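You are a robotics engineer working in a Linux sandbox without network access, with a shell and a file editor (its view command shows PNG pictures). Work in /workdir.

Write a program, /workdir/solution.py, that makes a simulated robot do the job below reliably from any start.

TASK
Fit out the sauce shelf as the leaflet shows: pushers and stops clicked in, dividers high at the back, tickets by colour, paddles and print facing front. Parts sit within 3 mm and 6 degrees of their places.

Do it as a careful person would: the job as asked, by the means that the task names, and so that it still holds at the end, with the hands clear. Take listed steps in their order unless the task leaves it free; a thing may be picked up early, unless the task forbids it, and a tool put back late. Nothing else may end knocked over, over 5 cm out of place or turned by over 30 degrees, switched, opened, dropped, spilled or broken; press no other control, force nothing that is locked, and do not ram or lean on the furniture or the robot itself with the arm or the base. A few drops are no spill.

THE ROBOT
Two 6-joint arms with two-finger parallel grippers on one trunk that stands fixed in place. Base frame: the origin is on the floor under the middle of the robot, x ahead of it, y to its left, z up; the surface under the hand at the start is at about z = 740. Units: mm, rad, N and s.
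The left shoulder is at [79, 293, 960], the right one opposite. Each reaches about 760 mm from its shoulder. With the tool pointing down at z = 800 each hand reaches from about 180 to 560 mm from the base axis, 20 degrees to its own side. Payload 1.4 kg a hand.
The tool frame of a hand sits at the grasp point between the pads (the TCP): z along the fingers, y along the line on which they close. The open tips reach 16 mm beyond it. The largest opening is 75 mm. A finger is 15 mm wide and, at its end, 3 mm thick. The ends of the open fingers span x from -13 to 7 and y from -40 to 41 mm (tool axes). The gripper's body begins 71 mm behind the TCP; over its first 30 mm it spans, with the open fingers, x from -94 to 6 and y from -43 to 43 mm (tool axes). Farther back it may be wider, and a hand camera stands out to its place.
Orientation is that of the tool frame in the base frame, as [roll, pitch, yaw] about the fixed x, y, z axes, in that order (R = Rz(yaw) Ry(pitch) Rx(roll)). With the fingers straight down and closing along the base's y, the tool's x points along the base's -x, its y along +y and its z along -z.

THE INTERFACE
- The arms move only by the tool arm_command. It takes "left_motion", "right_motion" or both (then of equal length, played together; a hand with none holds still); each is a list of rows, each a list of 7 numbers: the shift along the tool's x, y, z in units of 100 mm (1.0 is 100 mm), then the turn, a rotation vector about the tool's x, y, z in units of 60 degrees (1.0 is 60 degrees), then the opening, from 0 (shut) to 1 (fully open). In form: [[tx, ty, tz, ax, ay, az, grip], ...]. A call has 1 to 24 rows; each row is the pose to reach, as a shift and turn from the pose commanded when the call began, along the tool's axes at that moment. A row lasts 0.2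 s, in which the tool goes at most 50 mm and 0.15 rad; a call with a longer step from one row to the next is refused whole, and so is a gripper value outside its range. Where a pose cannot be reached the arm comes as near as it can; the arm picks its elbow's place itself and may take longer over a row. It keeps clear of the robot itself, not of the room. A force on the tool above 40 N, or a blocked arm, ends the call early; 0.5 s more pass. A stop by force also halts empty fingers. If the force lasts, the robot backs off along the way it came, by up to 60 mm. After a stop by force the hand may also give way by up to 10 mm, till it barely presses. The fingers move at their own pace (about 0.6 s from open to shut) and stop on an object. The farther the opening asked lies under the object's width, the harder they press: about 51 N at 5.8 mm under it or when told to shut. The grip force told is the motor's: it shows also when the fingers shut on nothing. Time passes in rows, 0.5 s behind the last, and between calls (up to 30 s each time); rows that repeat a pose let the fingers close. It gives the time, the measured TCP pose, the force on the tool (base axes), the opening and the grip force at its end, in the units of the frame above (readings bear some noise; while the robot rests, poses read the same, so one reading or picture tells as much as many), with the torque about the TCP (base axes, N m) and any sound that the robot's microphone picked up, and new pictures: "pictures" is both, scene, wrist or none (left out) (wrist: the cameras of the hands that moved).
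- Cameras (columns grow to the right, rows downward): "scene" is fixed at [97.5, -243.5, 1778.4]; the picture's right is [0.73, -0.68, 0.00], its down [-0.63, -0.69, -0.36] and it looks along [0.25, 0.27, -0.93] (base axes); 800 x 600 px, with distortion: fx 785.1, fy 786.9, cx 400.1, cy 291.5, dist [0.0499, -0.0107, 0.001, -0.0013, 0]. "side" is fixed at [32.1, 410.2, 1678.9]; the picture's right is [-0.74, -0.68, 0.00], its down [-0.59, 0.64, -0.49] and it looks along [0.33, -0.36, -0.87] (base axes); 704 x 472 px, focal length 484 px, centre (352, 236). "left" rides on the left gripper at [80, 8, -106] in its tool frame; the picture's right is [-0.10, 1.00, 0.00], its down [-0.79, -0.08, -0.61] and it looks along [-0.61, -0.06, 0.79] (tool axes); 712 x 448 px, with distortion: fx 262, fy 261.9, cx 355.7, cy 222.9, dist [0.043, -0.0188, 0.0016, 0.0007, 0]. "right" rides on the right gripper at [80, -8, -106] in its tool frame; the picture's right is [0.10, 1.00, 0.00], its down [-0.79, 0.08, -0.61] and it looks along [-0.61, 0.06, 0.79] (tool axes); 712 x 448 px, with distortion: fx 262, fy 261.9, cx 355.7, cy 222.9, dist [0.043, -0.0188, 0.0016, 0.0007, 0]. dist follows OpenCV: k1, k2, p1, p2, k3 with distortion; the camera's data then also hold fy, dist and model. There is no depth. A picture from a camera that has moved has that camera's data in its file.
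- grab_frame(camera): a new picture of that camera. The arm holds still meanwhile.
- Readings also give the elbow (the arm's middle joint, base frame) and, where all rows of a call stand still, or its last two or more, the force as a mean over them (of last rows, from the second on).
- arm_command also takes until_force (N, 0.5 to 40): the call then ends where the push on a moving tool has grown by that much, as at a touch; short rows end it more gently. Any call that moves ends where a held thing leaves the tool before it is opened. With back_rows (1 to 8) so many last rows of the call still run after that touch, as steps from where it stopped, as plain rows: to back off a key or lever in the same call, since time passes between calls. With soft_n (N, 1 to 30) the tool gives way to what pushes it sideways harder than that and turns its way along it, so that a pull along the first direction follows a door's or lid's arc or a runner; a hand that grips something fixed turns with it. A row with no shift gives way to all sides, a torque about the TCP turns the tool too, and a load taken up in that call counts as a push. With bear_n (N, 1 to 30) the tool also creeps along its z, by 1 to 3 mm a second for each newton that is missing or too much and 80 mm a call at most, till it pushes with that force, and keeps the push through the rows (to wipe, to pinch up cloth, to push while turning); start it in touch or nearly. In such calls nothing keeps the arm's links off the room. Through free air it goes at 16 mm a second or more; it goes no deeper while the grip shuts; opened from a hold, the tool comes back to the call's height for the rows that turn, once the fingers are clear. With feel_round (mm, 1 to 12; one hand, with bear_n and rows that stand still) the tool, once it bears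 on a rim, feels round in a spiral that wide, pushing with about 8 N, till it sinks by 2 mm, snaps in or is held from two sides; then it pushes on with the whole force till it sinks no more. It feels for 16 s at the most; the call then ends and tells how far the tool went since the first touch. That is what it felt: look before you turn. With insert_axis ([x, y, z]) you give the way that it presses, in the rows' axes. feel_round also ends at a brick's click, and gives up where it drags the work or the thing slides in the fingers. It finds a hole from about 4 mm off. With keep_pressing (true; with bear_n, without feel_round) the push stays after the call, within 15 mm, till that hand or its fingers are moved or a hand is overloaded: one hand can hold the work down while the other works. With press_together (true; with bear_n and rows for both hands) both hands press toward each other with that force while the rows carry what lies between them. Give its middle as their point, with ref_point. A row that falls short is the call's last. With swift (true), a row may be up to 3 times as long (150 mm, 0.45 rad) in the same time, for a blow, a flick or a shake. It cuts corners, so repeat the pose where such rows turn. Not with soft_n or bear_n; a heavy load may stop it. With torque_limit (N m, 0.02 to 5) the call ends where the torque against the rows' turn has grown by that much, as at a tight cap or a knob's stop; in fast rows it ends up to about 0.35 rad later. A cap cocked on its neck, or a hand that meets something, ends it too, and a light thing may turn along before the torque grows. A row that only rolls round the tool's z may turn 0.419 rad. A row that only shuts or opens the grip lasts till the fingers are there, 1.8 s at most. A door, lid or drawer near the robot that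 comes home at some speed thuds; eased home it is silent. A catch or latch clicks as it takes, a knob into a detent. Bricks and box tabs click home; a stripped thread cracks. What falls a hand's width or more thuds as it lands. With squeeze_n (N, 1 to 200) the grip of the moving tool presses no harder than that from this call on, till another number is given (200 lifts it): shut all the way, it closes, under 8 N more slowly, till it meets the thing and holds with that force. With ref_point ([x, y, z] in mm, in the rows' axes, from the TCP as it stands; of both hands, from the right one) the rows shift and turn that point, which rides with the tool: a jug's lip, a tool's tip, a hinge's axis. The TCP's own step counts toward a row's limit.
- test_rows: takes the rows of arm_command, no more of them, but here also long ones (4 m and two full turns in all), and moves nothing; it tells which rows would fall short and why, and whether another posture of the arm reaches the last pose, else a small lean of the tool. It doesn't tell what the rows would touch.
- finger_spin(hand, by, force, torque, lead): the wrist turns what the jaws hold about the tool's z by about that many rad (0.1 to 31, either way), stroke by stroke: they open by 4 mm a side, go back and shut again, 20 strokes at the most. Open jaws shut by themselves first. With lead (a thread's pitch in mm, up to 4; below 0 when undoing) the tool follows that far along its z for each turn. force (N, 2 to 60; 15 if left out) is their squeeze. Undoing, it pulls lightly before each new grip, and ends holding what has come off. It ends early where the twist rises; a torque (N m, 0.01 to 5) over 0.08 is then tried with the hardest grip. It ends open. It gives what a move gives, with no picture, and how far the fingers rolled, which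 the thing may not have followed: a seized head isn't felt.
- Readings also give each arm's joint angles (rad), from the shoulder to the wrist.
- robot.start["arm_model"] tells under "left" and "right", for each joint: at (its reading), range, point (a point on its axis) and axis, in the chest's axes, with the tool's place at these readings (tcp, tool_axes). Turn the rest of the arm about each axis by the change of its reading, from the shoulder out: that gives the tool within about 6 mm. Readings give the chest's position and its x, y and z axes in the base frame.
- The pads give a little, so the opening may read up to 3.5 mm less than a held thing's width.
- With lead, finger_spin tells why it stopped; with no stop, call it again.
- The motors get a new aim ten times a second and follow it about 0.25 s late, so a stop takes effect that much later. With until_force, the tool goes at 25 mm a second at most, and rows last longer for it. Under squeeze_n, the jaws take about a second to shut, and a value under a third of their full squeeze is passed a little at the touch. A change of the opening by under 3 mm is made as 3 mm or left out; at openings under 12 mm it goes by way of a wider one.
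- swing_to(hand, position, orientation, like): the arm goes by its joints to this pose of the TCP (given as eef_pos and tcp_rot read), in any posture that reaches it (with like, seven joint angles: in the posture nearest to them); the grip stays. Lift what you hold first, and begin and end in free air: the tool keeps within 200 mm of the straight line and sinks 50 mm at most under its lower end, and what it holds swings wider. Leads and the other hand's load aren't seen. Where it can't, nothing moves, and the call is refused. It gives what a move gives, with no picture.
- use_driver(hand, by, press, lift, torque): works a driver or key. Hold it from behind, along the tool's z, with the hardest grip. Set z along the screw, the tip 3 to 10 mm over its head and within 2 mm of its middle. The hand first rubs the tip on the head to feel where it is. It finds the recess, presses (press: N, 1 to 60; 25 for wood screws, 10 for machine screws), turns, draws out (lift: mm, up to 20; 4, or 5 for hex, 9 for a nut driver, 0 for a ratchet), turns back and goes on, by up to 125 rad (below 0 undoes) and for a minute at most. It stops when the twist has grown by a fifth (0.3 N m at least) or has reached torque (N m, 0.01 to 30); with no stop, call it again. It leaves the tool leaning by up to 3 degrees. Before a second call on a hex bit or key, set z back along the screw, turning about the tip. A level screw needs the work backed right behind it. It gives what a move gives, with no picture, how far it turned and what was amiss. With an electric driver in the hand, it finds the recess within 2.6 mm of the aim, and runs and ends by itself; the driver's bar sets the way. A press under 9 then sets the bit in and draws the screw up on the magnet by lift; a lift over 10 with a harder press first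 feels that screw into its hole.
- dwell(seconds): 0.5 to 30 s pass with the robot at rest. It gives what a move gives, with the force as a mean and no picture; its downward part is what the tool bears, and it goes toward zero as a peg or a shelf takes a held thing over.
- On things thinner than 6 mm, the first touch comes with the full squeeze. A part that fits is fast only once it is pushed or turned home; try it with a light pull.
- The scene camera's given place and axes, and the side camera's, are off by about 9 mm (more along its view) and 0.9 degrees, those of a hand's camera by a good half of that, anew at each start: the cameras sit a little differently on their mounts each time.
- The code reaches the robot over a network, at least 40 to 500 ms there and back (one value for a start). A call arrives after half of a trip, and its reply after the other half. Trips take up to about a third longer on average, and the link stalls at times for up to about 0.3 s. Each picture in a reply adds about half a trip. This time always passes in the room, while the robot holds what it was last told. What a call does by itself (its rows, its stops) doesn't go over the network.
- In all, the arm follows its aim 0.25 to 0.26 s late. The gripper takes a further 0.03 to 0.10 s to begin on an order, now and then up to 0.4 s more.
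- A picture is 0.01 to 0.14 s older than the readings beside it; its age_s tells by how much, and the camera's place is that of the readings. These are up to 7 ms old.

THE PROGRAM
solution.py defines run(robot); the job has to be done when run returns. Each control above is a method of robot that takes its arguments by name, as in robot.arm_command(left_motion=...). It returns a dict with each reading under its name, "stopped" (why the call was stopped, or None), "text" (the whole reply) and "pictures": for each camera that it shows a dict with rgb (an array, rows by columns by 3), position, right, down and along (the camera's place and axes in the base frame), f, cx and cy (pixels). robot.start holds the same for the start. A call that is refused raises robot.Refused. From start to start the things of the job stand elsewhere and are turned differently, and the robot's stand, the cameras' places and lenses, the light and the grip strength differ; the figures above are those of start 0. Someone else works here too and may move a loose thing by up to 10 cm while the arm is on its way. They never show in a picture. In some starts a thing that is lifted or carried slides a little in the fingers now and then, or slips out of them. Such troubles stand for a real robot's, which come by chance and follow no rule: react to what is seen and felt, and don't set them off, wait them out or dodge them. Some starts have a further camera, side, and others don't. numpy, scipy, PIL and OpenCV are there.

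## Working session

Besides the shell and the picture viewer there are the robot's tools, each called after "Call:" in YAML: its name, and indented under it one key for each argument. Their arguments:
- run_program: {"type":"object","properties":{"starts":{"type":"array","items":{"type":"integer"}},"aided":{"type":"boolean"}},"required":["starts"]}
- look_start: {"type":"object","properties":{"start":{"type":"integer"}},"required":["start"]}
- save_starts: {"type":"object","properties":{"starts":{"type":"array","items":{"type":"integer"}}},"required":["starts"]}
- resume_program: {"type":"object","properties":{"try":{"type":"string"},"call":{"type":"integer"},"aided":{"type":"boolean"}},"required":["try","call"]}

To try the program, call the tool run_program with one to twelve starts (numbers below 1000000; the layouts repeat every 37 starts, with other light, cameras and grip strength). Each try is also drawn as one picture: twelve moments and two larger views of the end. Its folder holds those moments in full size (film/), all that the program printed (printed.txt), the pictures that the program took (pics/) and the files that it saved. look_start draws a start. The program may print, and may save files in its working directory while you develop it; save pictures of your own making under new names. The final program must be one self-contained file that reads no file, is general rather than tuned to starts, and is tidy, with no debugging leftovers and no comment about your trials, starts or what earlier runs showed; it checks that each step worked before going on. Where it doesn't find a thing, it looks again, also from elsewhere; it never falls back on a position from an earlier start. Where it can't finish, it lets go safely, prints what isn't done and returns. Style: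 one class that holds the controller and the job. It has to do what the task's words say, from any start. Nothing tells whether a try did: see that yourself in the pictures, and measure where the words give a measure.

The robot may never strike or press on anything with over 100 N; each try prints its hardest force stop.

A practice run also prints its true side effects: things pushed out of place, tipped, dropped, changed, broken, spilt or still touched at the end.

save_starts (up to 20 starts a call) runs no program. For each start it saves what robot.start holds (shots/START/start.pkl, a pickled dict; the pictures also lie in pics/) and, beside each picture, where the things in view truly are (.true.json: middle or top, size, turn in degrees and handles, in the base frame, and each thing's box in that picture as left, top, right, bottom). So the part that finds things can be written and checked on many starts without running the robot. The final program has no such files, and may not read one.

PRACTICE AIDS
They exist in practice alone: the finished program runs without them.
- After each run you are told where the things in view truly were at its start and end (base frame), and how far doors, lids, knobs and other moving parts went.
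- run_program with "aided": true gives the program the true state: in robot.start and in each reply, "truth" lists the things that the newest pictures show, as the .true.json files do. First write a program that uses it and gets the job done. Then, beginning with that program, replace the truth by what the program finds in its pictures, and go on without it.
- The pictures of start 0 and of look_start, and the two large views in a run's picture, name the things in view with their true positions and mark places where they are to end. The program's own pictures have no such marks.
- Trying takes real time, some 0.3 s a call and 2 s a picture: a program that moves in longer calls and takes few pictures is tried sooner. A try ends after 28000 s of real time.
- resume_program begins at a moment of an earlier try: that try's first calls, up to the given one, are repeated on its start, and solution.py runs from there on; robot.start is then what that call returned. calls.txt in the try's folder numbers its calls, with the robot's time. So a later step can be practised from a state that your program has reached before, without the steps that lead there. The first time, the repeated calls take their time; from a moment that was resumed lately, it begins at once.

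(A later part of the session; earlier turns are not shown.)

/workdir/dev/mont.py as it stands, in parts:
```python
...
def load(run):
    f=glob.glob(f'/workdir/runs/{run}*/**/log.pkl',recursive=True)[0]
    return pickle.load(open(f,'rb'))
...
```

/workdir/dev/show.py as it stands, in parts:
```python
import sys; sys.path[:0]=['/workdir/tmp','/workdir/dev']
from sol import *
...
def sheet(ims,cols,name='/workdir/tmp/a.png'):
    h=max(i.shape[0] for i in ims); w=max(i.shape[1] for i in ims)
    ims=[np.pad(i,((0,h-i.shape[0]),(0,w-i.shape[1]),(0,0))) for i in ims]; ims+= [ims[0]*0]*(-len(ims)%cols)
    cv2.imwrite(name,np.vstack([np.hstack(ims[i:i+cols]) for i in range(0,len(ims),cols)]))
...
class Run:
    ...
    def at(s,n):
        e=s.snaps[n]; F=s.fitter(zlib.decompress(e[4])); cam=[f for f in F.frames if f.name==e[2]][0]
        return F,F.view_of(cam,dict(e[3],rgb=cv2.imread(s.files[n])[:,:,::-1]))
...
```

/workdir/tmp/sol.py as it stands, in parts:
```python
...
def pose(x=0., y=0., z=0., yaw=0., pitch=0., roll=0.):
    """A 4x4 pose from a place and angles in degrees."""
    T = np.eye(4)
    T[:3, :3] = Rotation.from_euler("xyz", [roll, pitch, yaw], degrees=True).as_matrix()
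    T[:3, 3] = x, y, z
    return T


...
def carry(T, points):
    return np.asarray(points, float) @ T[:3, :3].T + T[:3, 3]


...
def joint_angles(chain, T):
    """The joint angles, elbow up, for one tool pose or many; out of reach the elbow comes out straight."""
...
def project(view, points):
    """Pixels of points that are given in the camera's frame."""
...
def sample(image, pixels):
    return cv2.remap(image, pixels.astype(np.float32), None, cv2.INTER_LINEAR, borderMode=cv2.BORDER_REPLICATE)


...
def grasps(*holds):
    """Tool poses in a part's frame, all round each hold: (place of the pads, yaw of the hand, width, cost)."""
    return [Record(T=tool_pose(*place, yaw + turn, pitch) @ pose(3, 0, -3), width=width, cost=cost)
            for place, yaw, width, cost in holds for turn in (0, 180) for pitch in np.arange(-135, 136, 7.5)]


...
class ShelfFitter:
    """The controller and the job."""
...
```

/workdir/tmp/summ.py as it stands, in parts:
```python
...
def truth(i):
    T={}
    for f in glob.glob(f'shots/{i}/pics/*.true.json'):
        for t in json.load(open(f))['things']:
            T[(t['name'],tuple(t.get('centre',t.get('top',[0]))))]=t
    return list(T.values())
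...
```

```bash
cd /workdir && grep "rack" runs/015_start0/log.txt | head -24 | cut -c1-150;  python dev/show.py 015 full 30 54 7 9
```

```text
[3]    try rack0 [ 459. -224.  740.] [0. 0. 1.] 0.78 0.99
[3]   fit rack0 OK  sh 0.94 n 159 blur 6.6 chi 1 [ 2.2  -1.5  -0.3   0.06  0.14 -0.61]
[3]    try rack1 [395. 376. 740.] [0. 0. 1.] 0.74 0.89
[3]   fit rack1 OK  sh 0.69 n 184 blur 6.0 chi 9 [ 1.37  3.78 -1.4  -0.3  -0.15  0.26]
[5]   fit rack1 OK  sh 0.94 n 66 blur 3.7 chi 0 [ 2.94  0.61 -0.04 -0.01 -0.   -0.6 ]
[9]   fit rack1 OK  sh 0.83 n 101 blur 0.5 chi 42 [-0.22  1.55  1.44  0.08  0.01  0.07]
[11]   fit rack1 OK  sh 0.64 n 42 blur 0.4 chi 17 [-0.63  0.91  0.48  0.02  0.01  0.27]
[15]   fit rack0 OK  sh 0.82 n 128 blur 2.9 chi 44 [ 9.09 -7.92 -2.72  0.54  0.17  1.29]
[19]   fit rack0 BAD sh 0.52 n 91 blur 0.4 chi 18 [ 1.8  -0.49 -0.23  0.15  0.1   0.36]
[21]   fit rack0 OK  sh 0.85 n 73 blur 0.4 chi 31 [ 1.62 -1.02  1.29 -0.1  -0.01 -0.02]
[23]   fit rack0 BAD sh 0.37 n 86 blur 0.4 chi 2 [-0.49  0.   -0.31  0.05 -0.01 -0.08]
[25]   fit rack0 BAD sh 0.30 n 63 blur 0.4 chi 1 [ 0.41  0.05  0.22 -0.03 -0.    0.11]
[27]   fit rack0 BAD sh 0.35 n 125 blur 0.6 chi 52 [-3.96 -0.04 -1.31  0.33  0.3  -0.65]
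[30]   fit rack0 BAD sh 0.28 n 101 blur 0.4 chi 27 [ 2.1   0.51  0.39 -0.09  0.05  0.55]
[34]   fit rack0 BAD sh 0.00 n 71 blur 0.4 chi 53 [ 2.17  0.11  1.7  -0.3  -0.04  0.63]
[54]   fit rack0 BAD sh 0.28 n 95 blur 0.5 chi 159 [ 3.49  5.07  1.37 -0.1  -0.19  1.1 ]
[57]   fit rack0 BAD sh 0.19 n 85 blur 0.6 chi 1 [ 0.08  0.28  0.16 -0.01 -0.    0.02]
[81]   fit rack0 OK  sh 0.81 n 78 blur 1.8 chi 26 [ 2.72  4.98  2.85  0.73 -0.47  0.37]
[84]   fit rack0 BAD sh 0.45 n 58 blur 1.6 chi 8 [-1.68 -0.87 -1.76 -0.13  0.31 -0.18]
[93]   fit rack0 OK  sh 0.89 n 47 blur 2.0 chi 13 [-1.21  3.57 -0.4   0.51  0.14  0.24]
[103]   fit rack0 BAD sh 0.00 n 48 blur 1.4 chi 0 [ 0. -0. -0. -0. -0.  0.]
[109]   fit rack0 OK  sh 0.77 n 48 blur 1.4 chi 8 [ 0.39  2.17 -0.2   0.37 -0.03 -0.1 ]
```

View /workdir/tmp/a.png

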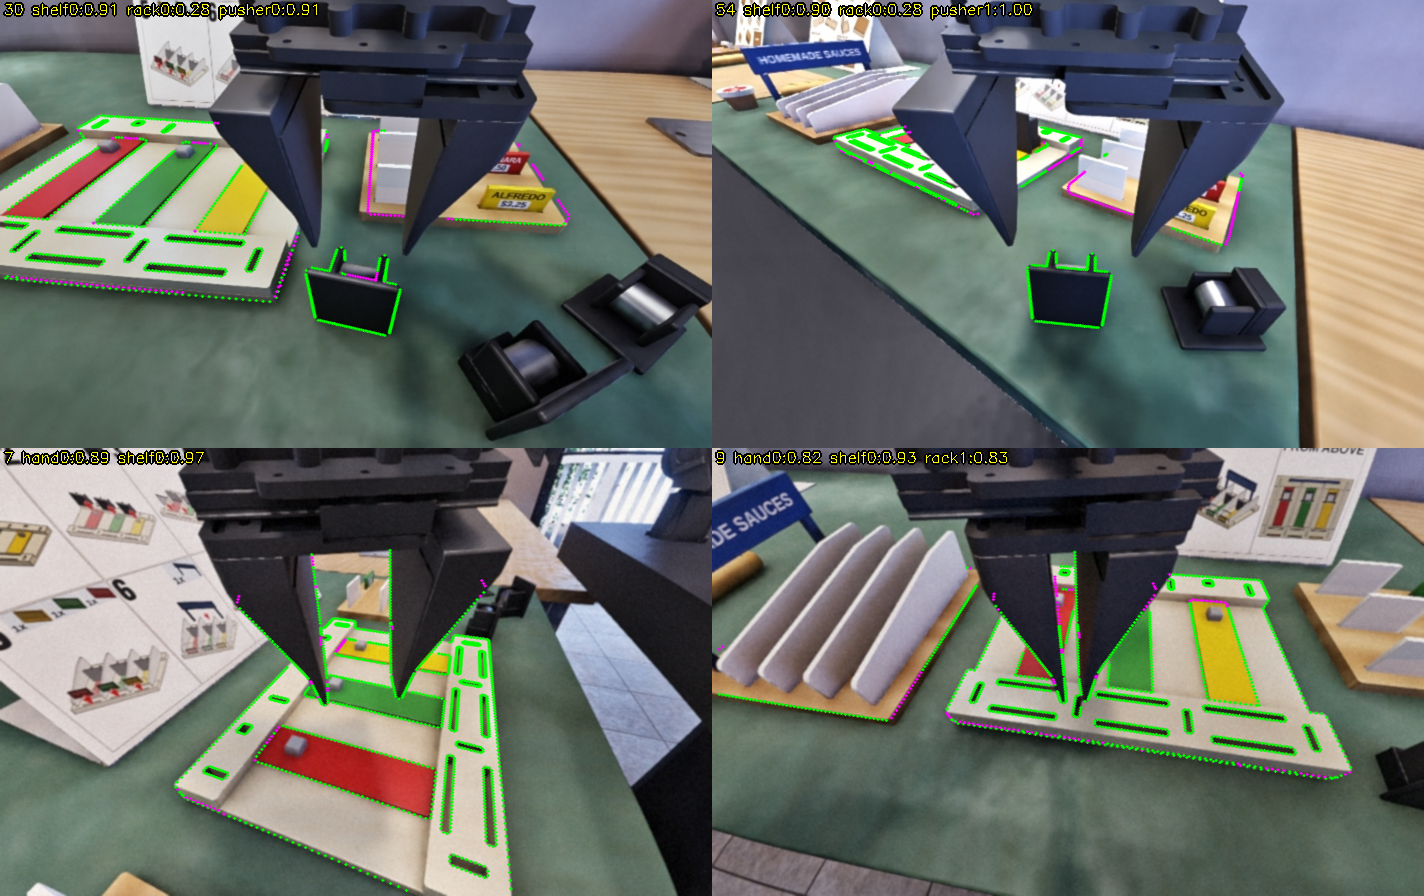

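```bash
cd /workdir && cat tmp/u4.py tmp/summ.py; cat > tmp/t1.py <<'EOF'
import sys; sys.path[:0]=['/workdir/tmp','/workdir/dev']
from show import *
R=Run('015')
# table edge from a wrist picture, through the shelf fit
ims=[]
for n in (9,54):
    F,v=R.at(n); f=[f for f in R.log if f[0]=='fit' and f[1]==n and f[2]=='shelf0'][-1]
    g=np.dstack([*np.mgrid[-260:-60:.5,-200:200:.5],np.zeros((400,800))]); im=sample(v.image,project(v,carry(f[3],g)))[:,:,::-1].astype(np.uint8).copy()
    for x in range(-250,-60,10): cv2.line(im,(0,(x+260)*2),(20 if x%50 else 800,(x+260)*2),(0,255,255),1); cv2.putText(im,str(x),(22,(x+260)*2+4),0,.35,(0,255,255))
    ims.append(im)
sheet(ims,1)
EOF
python tmp/t1.py
```

```text
import sys,pickle,time; sys.path[:0]=['tmp','dev']
from show import *
from summ import truth
for i in [0,2,8,13,29,34]:
    s=pickle.load(open(f'shots/{i}/start.pkl','rb')); TT=truth(i); t0=time.time()
    c=np.array([t for t in TT if 'header' in t['name']][0]['centre'][:2])+[10,-393]
    F=ShelfFitter(Record(start=s)); F.shelf.T=pose(min(c[0],470) if i!=29 else 560,c[1],740); F.small_rack.T=pose(*(c+(55,-295)),740); F.long_rack.T=pose(*(c+(-10,305)),740)
    for p,t in zip(F.pushers,[t for t in TT if t['name']=='pusher']): p.T=pusher_T(t)
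    F.table=ConvexHull(np.vstack([carry(F.where(t),t.shape.corners)[:,:2] for t in F.things()])).equations
    steps = [(F.pushers, [pose(48, y, 14) for y in LANES.values()]), (F.stops, [pose(-79, y, 10) for y in LANES.values()]),
             (F.dividers, [pose(0, y, 11) for y in DIVIDER_ROWS])] + [([t], [pose(-106, y, 10)]) for t, y in zip(F.tickets, (-88, 88, 0))] + [([F.header], [pose(101, 0, 10)])]
    o=[]
    for parts,goals in steps:
        parts=list(parts); o.append('|')
        for _ in range(12):
            if not parts: break
            M=[m for m in (F.plan(p,goals) for p in parts) if m]
            if not M: o.append('FAIL'); break
            m=min(M,key=lambda m:m.cost); H=F.where(m.part)@m.grasp.T; F.put(m.part,m.holder,m.T)
            o.append('%s%d%s%s'%(m.arm.side[0],round(np.degrees(np.arctan2(-H[2,0],-H[2,2]))),'*' if m.grasp.cost else '','' if m.final else '>'))
            if m.final: parts=[p for p in parts if p is not m.part]; goals=[T for T in goals if T is not m.T]
        F.shelf.T[0,3]=min(c[0],470)
    print(i,c,*o,'%.1fs'%(time.time()-t0))
import pickle,json,glob,numpy as np
def truth(i):
    T={}
    for f in glob.glob(f'shots/{i}/pics/*.true.json'):
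        for t in json.load(open(f))['things']:
            T[(t['name'],tuple(t.get('centre',t.get('top',[0]))))]=t
    return list(T.values())
if __name__=='__main__':
  for i in range(40):
    s=pickle.load(open(f'shots/{i}/start.pkl','rb'))
    T=truth(i)
    def g(n): return [t for t in T if n in t['name']]
    f=lambda t:'(%d,%d|%d%s)'%(t['centre'][0],t['centre'][1],t['yaw'],'T%d'%t['tilt'] if t['tilt'] else '')
    print(i,'sh',*map(f,g('shelf')),g('pusher')[0]['foot_top_z'][0],'div',len(g('divider')),f(g('divider')[0]),'hd',*map(f,g('header')),'st',len(g('stop')),f(g('stop')[1]),'tk',f(g('ticket')[0]),'pu',*map(f,g('pusher')),len(s['pictures']))
  print(set((t['name'],tuple(t['size'])) for i in range(40) for t in truth(i)))
```

View /workdir/tmp/a.png

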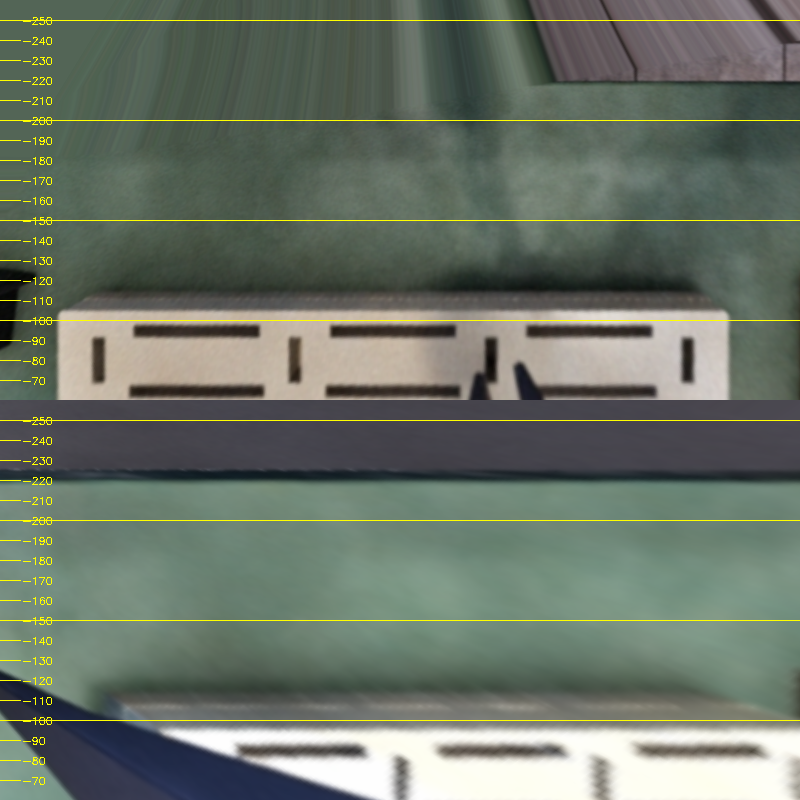

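```bash
cd /workdir && cat > tmp/t2.py <<'EOF'
import sys,pickle,time; sys.path[:0]=['tmp','dev']
from show import *
from summ import truth
from collections import Counter
L={}
for i in range(37):
    TT=truth(i); c=np.array([t for t in TT if 'header' in t['name']][0]['centre'][:2])+[10,-393]; L.setdefault(tuple(c.round().astype(int).tolist()),[]).append(i)
for k in sorted(L): print(k,L[k])
s=pickle.load(open(f'shots/0/start.pkl','rb')); F=ShelfFitter(Record(start=s))
print(F.left.chain)
for x in (420,440,455,470):
  for y in (-90,-40,10,60,110):
    o=[]
    for arm in F.arms:
        best=(-9,)
        for g in grasps(*(((0, v, 108), 90, 10, v) for v in (-80,-60, -30, 0, 30, 60,80))):
            H=pose(x+101,y,750)@g.T
            if H[2,2]>-.3: continue
            q=np.stack([joint_angles(arm.chain,pose(z=z)@H) for z in (0,30)])
            m=np.minimum(q-arm.chain.low,arm.chain.high-q).min()
            if m>best[0]: best=(m,g.cost,H[:3,2],H[1,0],q[0])
        o.append('%s m%.2f y%d z%s cam%+.0f q%s'%(arm.side[0],*best))
    print(x,y,*o)
EOF
python tmp/t2.py
```

```text
(410, -90) [8]
(410, 10) [6]
(410, 60) [0, 9, 18]
(460, -90) [17, 25, 34]
(460, -40) [14, 15, 22, 23, 28]
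(460, 10) [27]
(460, 60) [20, 24, 30]
(460, 110) [2, 13]
(510, -40) [4, 26, 31, 33, 36]
(510, 10) [32]
(510, 60) [1, 3, 7, 19, 21, 35]
(560, -90) [11]
(560, -40) [16]
(560, 10) [5, 10, 12, 29]
namespace(origin=array([ 60.1, 299.9, 960.1]), links=array([[ 19.96,   0.  ,   0.  ],
       [  0.  ,   0.  , 264.01],
       [  0.  ,   0.  , 252.18],
       [  0.  ,   0.  ,  73.99],
       [  0.  ,   0.  ,   0.  ],
       [ 44.03,  -0.07, 166.31]]), low=array([-3.02, -1.54,  0.1 , -1.3 , -1.54, -2.06]), high=array([2.58, 2.06, 2.81, 1.78, 1.54, 2.06]))
420 -90 l m0.73 y60 z[-0.   -0.79 -0.61] cam+1 q[-0.45  0.92  0.9   0.81  0.8   0.9 ] r m0.70 y80 z[ 0.    0.79 -0.61] cam-1 q[ 0.37  0.87  0.99  0.84 -0.83 -1.  ]
420 -40 l m0.72 y30 z[-0.   -0.79 -0.61] cam+1 q[-0.41  0.89  0.95  0.82  0.81  0.95] r m0.73 y60 z[ 0.    0.79 -0.61] cam-1 q[ 0.43  0.9   0.92  0.82 -0.81 -0.93]
420 10 l m0.73 y-30 z[-0.   -0.79 -0.61] cam+1 q[-0.43  0.91  0.92  0.82  0.81  0.93] r m0.72 y0 z[ 0.    0.79 -0.61] cam-1 q[ 0.41  0.89  0.95  0.82 -0.81 -0.95]
420 60 l m0.73 y-80 z[-0.   -0.79 -0.61] cam+1 q[-0.43  0.91  0.92  0.82  0.81  0.93] r m0.73 y-30 z[ 0.    0.79 -0.61] cam-1 q[ 0.45  0.92  0.9   0.81 -0.8  -0.9 ]
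420 110 l m0.69 y-80 z[-0.   -0.79 -0.61] cam+1 q[-0.34  0.85  1.02  0.87  0.85  1.05] r m0.73 y-80 z[ 0.    0.79 -0.61] cam-1 q[ 0.45  0.92  0.9   0.81 -0.8  -0.9 ]
440 -90 l m0.63 y30 z[-0.   -0.87 -0.5 ] cam+0 q[-0.45  1.02  0.79  0.68  0.89  0.8 ] r m0.68 y60 z[ 0.    0.79 -0.61] cam-1 q[ 0.32  0.94  0.85  0.96 -0.85 -1.07]
440 -40 l m0.68 y80 z[-0.   -0.79 -0.61] cam+1 q[-0.3   0.93  0.87  0.98  0.86  1.1 ] r m0.68 y0 z[ 0.    0.79 -0.61] cam-1 q[ 0.3   0.93  0.87  0.97 -0.86 -1.1 ]
440 10 l m0.68 y30 z[-0.   -0.79 -0.61] cam+1 q[-0.3   0.93  0.87  0.98  0.86  1.1 ] r m0.67 y-60 z[ 0.    0.79 -0.61] cam-1 q[ 0.28  0.92  0.88  0.99 -0.87 -1.12]
440 60 l m0.68 y-30 z[-0.   -0.79 -0.61] cam+1 q[-0.32  0.94  0.85  0.96  0.85  1.07] r m0.66 y-80 z[ 0.    0.79 -0.61] cam-1 q[ 0.34  0.95  0.84  0.95 -0.84 -1.04]
440 110 l m0.68 y-80 z[-0.   -0.79 -0.61] cam+1 q[-0.32  0.94  0.85  0.96  0.85  1.07] r m0.63 y-60 z[ 0.    0.87 -0.5 ] cam-0 q[ 0.44  1.    0.82  0.68 -0.9  -0.82]
455 -90 l m0.59 y80 z[-0.   -0.87 -0.5 ] cam+0 q[-0.35  1.02  0.78  0.8   0.95  0.93] r m0.57 y80 z[ 0.    0.87 -0.5 ] cam-0 q[ 0.32  1.    0.81  0.83 -0.97 -0.99]
455 -40 l m0.59 y30 z[-0.   -0.87 -0.5 ] cam+0 q[-0.35  1.02  0.78  0.8   0.95  0.93] r m0.59 y60 z[ 0.    0.87 -0.5 ] cam-0 q[ 0.37  1.03  0.76  0.79 -0.94 -0.91]
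455 10 l m0.59 y-30 z[-0.   -0.87 -0.5 ] cam+0 q[-0.37  1.03  0.75  0.79  0.94  0.91] r m0.59 y0 z[ 0.    0.87 -0.5 ] cam-0 q[ 0.36  1.02  0.78  0.8  -0.95 -0.93]
455 60 l m0.59 y-80 z[-0.   -0.87 -0.5 ] cam+0 q[-0.37  1.03  0.75  0.79  0.94  0.91] r m0.58 y-60 z[ 0.    0.87 -0.5 ] cam-0 q[ 0.34  1.01  0.8   0.82 -0.96 -0.96]
455 110 l m0.55 y-80 z[-0.   -0.87 -0.5 ] cam+0 q[-0.28  0.98  0.83  0.87  0.98  1.05] r m0.57 y-80 z[ 0.    0.87 -0.5 ] cam-0 q[ 0.39  1.05  0.73  0.78 -0.93 -0.88]
470 -90 l m0.51 y30 z[-0.   -0.92 -0.38] cam+0 q[-0.41  1.14  0.66  0.58  1.01  0.73] r m0.52 y30 z[ 0.    0.87 -0.5 ] cam-0 q[ 0.22  1.05  0.7   1.03 -1.01 -1.15]
470 -40 l m0.51 y80 z[-0.   -0.87 -0.5 ] cam+0 q[-0.26  1.06  0.69  0.98  0.99  1.09] r m0.52 y-30 z[ 0.    0.87 -0.5 ] cam-0 q[ 0.2   1.05  0.7   1.06 -1.01 -1.18]
470 10 l m0.52 y60 z[-0.   -0.87 -0.5 ] cam+0 q[-0.2   1.05  0.69  1.07  1.01  1.18] r m0.52 y-80 z[ 0.    0.87 -0.5 ] cam-0 q[ 0.2   1.05  0.7   1.06 -1.01 -1.18]
470 60 l m0.52 y0 z[-0.   -0.87 -0.5 ] cam+0 q[-0.22  1.05  0.69  1.04  1.01  1.15] r m0.51 y0 z[ 0.    0.92 -0.38] cam-0 q[ 0.41  1.13  0.67  0.58 -1.01 -0.73]
470 110 l m0.52 y-60 z[-0.   -0.87 -0.5 ] cam+0 q[-0.24  1.05  0.69  1.01  1.    1.12] r m0.51 y-60 z[ 0.    0.92 -0.38] cam-0 q[ 0.39  1.12  0.7   0.59 -1.03 -0.75]
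```

```bash
cd /workdir && sed -i 's/for x in (420,440,455,470):/for x in (490,510,520,535,560):/; s/for y in (-90,-40,10,60,110):/for y in (-90,-40,10,60):/; s/if H\[2,2\]>-.3: continue/if H[2,2]>.01 or g.cost*arm.sense<30: continue/; s/^for k in sorted.*//' tmp/t2.py && python tmp/t2.py | tail -20
```

```text
490 -90 l m0.42 y30 z[-0.   -0.97 -0.26] cam+0 q[-0.37  1.21  0.63  0.37  1.12  0.59] r m0.23 y-30 z[ 0.    0.92 -0.38] cam+0 q[ 0.02  1.4   0.35  1.35 -1.18  1.61]
490 -40 l m0.41 y60 z[-0.   -0.92 -0.38] cam+0 q[-0.26  1.16  0.58  0.85  1.11  0.97] r m0.39 y-30 z[ 0.    0.92 -0.38] cam-0 q[ 0.17  1.15  0.57  1.04 -1.15 -1.16]
490 10 l m0.41 y30 z[-0.   -0.92 -0.38] cam+0 q[-0.22  1.15  0.59  0.92  1.12  1.04] r m0.42 y-30 z[ 0.    0.92 -0.38] cam-0 q[ 0.26  1.16  0.59  0.85 -1.11 -0.97]
490 60 l m0.34 y30 z[-0.   -0.92 -0.38] cam+0 q[-0.13  1.17  0.52  1.14  1.16  1.24] r m0.42 y-80 z[ 0.    0.92 -0.38] cam-0 q[ 0.26  1.16  0.59  0.85 -1.11 -0.97]
510 -90 l m0.34 y80 z[-0.   -0.97 -0.26] cam+0 q[-0.28  1.27  0.48  0.59  1.19  0.74] r m-0.02 y-30 z[0. 1. 0.] cam+0 q[ 0.02  1.25  0.93 -0.61 -1.55  0.  ]
510 -40 l m0.34 y30 z[-0.   -0.97 -0.26] cam+0 q[-0.28  1.27  0.48  0.59  1.19  0.74] r m0.26 y-30 z[ 0.    0.97 -0.26] cam-0 q[ 0.14  1.27  0.43  0.97 -1.28 -1.07]
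510 10 l m0.29 y30 z[-0.   -0.97 -0.26] cam+0 q[-0.19  1.24  0.5   0.78  1.25  0.93] r m0.31 y-30 z[ 0.    0.97 -0.26] cam-0 q[ 0.23  1.24  0.52  0.68 -1.23 -0.84]
510 60 l m0.12 y30 z[-0.   -0.99 -0.13] cam+0 q[-0.09  1.23  0.6   0.73  1.41  0.99] r m0.33 y-60 z[ 0.    0.97 -0.26] cam-0 q[ 0.26  1.26  0.5   0.62 -1.2  -0.77]
520 -90 l m0.29 y30 z[-0.   -0.99 -0.13] cam+0 q[-0.34  1.4   0.4   0.15  1.21  0.36] r m-0.02 y-30 z[0. 1. 0.] cam+0 q[ 0.02  1.29  0.84 -0.56 -1.55  0.  ]
520 -40 l m0.25 y30 z[-0.   -0.99 -0.13] cam+0 q[-0.26  1.3   0.58  0.17  1.28  0.46] r m0.14 y-30 z[ 0.    0.99 -0.13] cam-0 q[ 0.12  1.26  0.57  0.57 -1.39 -0.83]
520 10 l m0.18 y30 z[-0.   -0.99 -0.13] cam+0 q[-0.17  1.25  0.63  0.35  1.36  0.64] r m0.21 y-30 z[ 0.    0.99 -0.13] cam-0 q[ 0.21  1.26  0.63  0.25 -1.33 -0.56]
520 60 l m0.12 y30 z[-0.   -0.99 -0.13] cam+0 q[-0.08  1.31  0.44  0.82  1.42  1.  ] r m0.28 y-30 z[ 0.    0.99 -0.13] cam-0 q[ 0.29  1.33  0.53  0.14 -1.25 -0.41]
535 -90 l m0.24 y60 z[-0. -1.  0.] cam-0 q[-0.27  1.51  0.36 -0.31  1.3  -0.  ] r m-0.02 y-30 z[0. 1. 0.] cam+0 q[ 0.02  1.36  0.69 -0.48 -1.55  0.  ]
535 -40 l m0.21 y30 z[-0.   -0.99 -0.13] cam+0 q[-0.25  1.42  0.33  0.31  1.29  0.47] r m0.13 y-30 z[ 0.    0.99 -0.13] cam-0 q[ 0.12  1.4   0.29  0.73 -1.4  -0.84]
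535 10 l m0.18 y30 z[-0.   -0.99 -0.13] cam+0 q[-0.17  1.37  0.39  0.48  1.36  0.66] r m0.20 y-30 z[ 0.    0.99 -0.13] cam-0 q[ 0.2   1.37  0.4   0.38 -1.33 -0.57]
535 60 l m0.04 y30 z[-0. -1.  0.] cam-0 q[-0.07  1.37  0.67 -0.47  1.5  -0.  ] r m0.24 y-30 z[0. 1. 0.] cam+0 q[ 0.27  1.51  0.37 -0.31 -1.3   0.  ]
560 -90 l m-0.10 y30 z[-0.   -0.87 -0.5 ] cam-1 q[-0.31  1.55  0.    1.11  0.97 -2.14] r m-0.02 y-30 z[0. 1. 0.] cam+0 q[ 0.02  1.55  0.3  -0.27 -1.55  0.  ]
560 -40 l m-0.10 y30 z[-0.   -0.92 -0.38] cam-0 q[-0.23  1.59  0.    1.06  1.12 -2.11] r m0.07 y-30 z[0. 1. 0.] cam+0 q[ 0.1   1.59  0.2  -0.22 -1.47  0.  ]
560 10 l m0.07 y60 z[-0. -1.  0.] cam-0 q[-0.1   1.59  0.2  -0.22  1.47 -0.  ] r m0.07 y-80 z[0. 1. 0.] cam+0 q[ 0.1   1.59  0.2  -0.22 -1.47  0.  ]
560 60 l m0.03 y30 z[-0. -1.  0.] cam-0 q[-0.07  1.57  0.25 -0.25  1.5  -0.  ] r m-0.10 y-80 z[-0.   -0.13 -0.99] cam-1 q[ 0.52  1.38  0.    1.83  0.11 -1.05]
```

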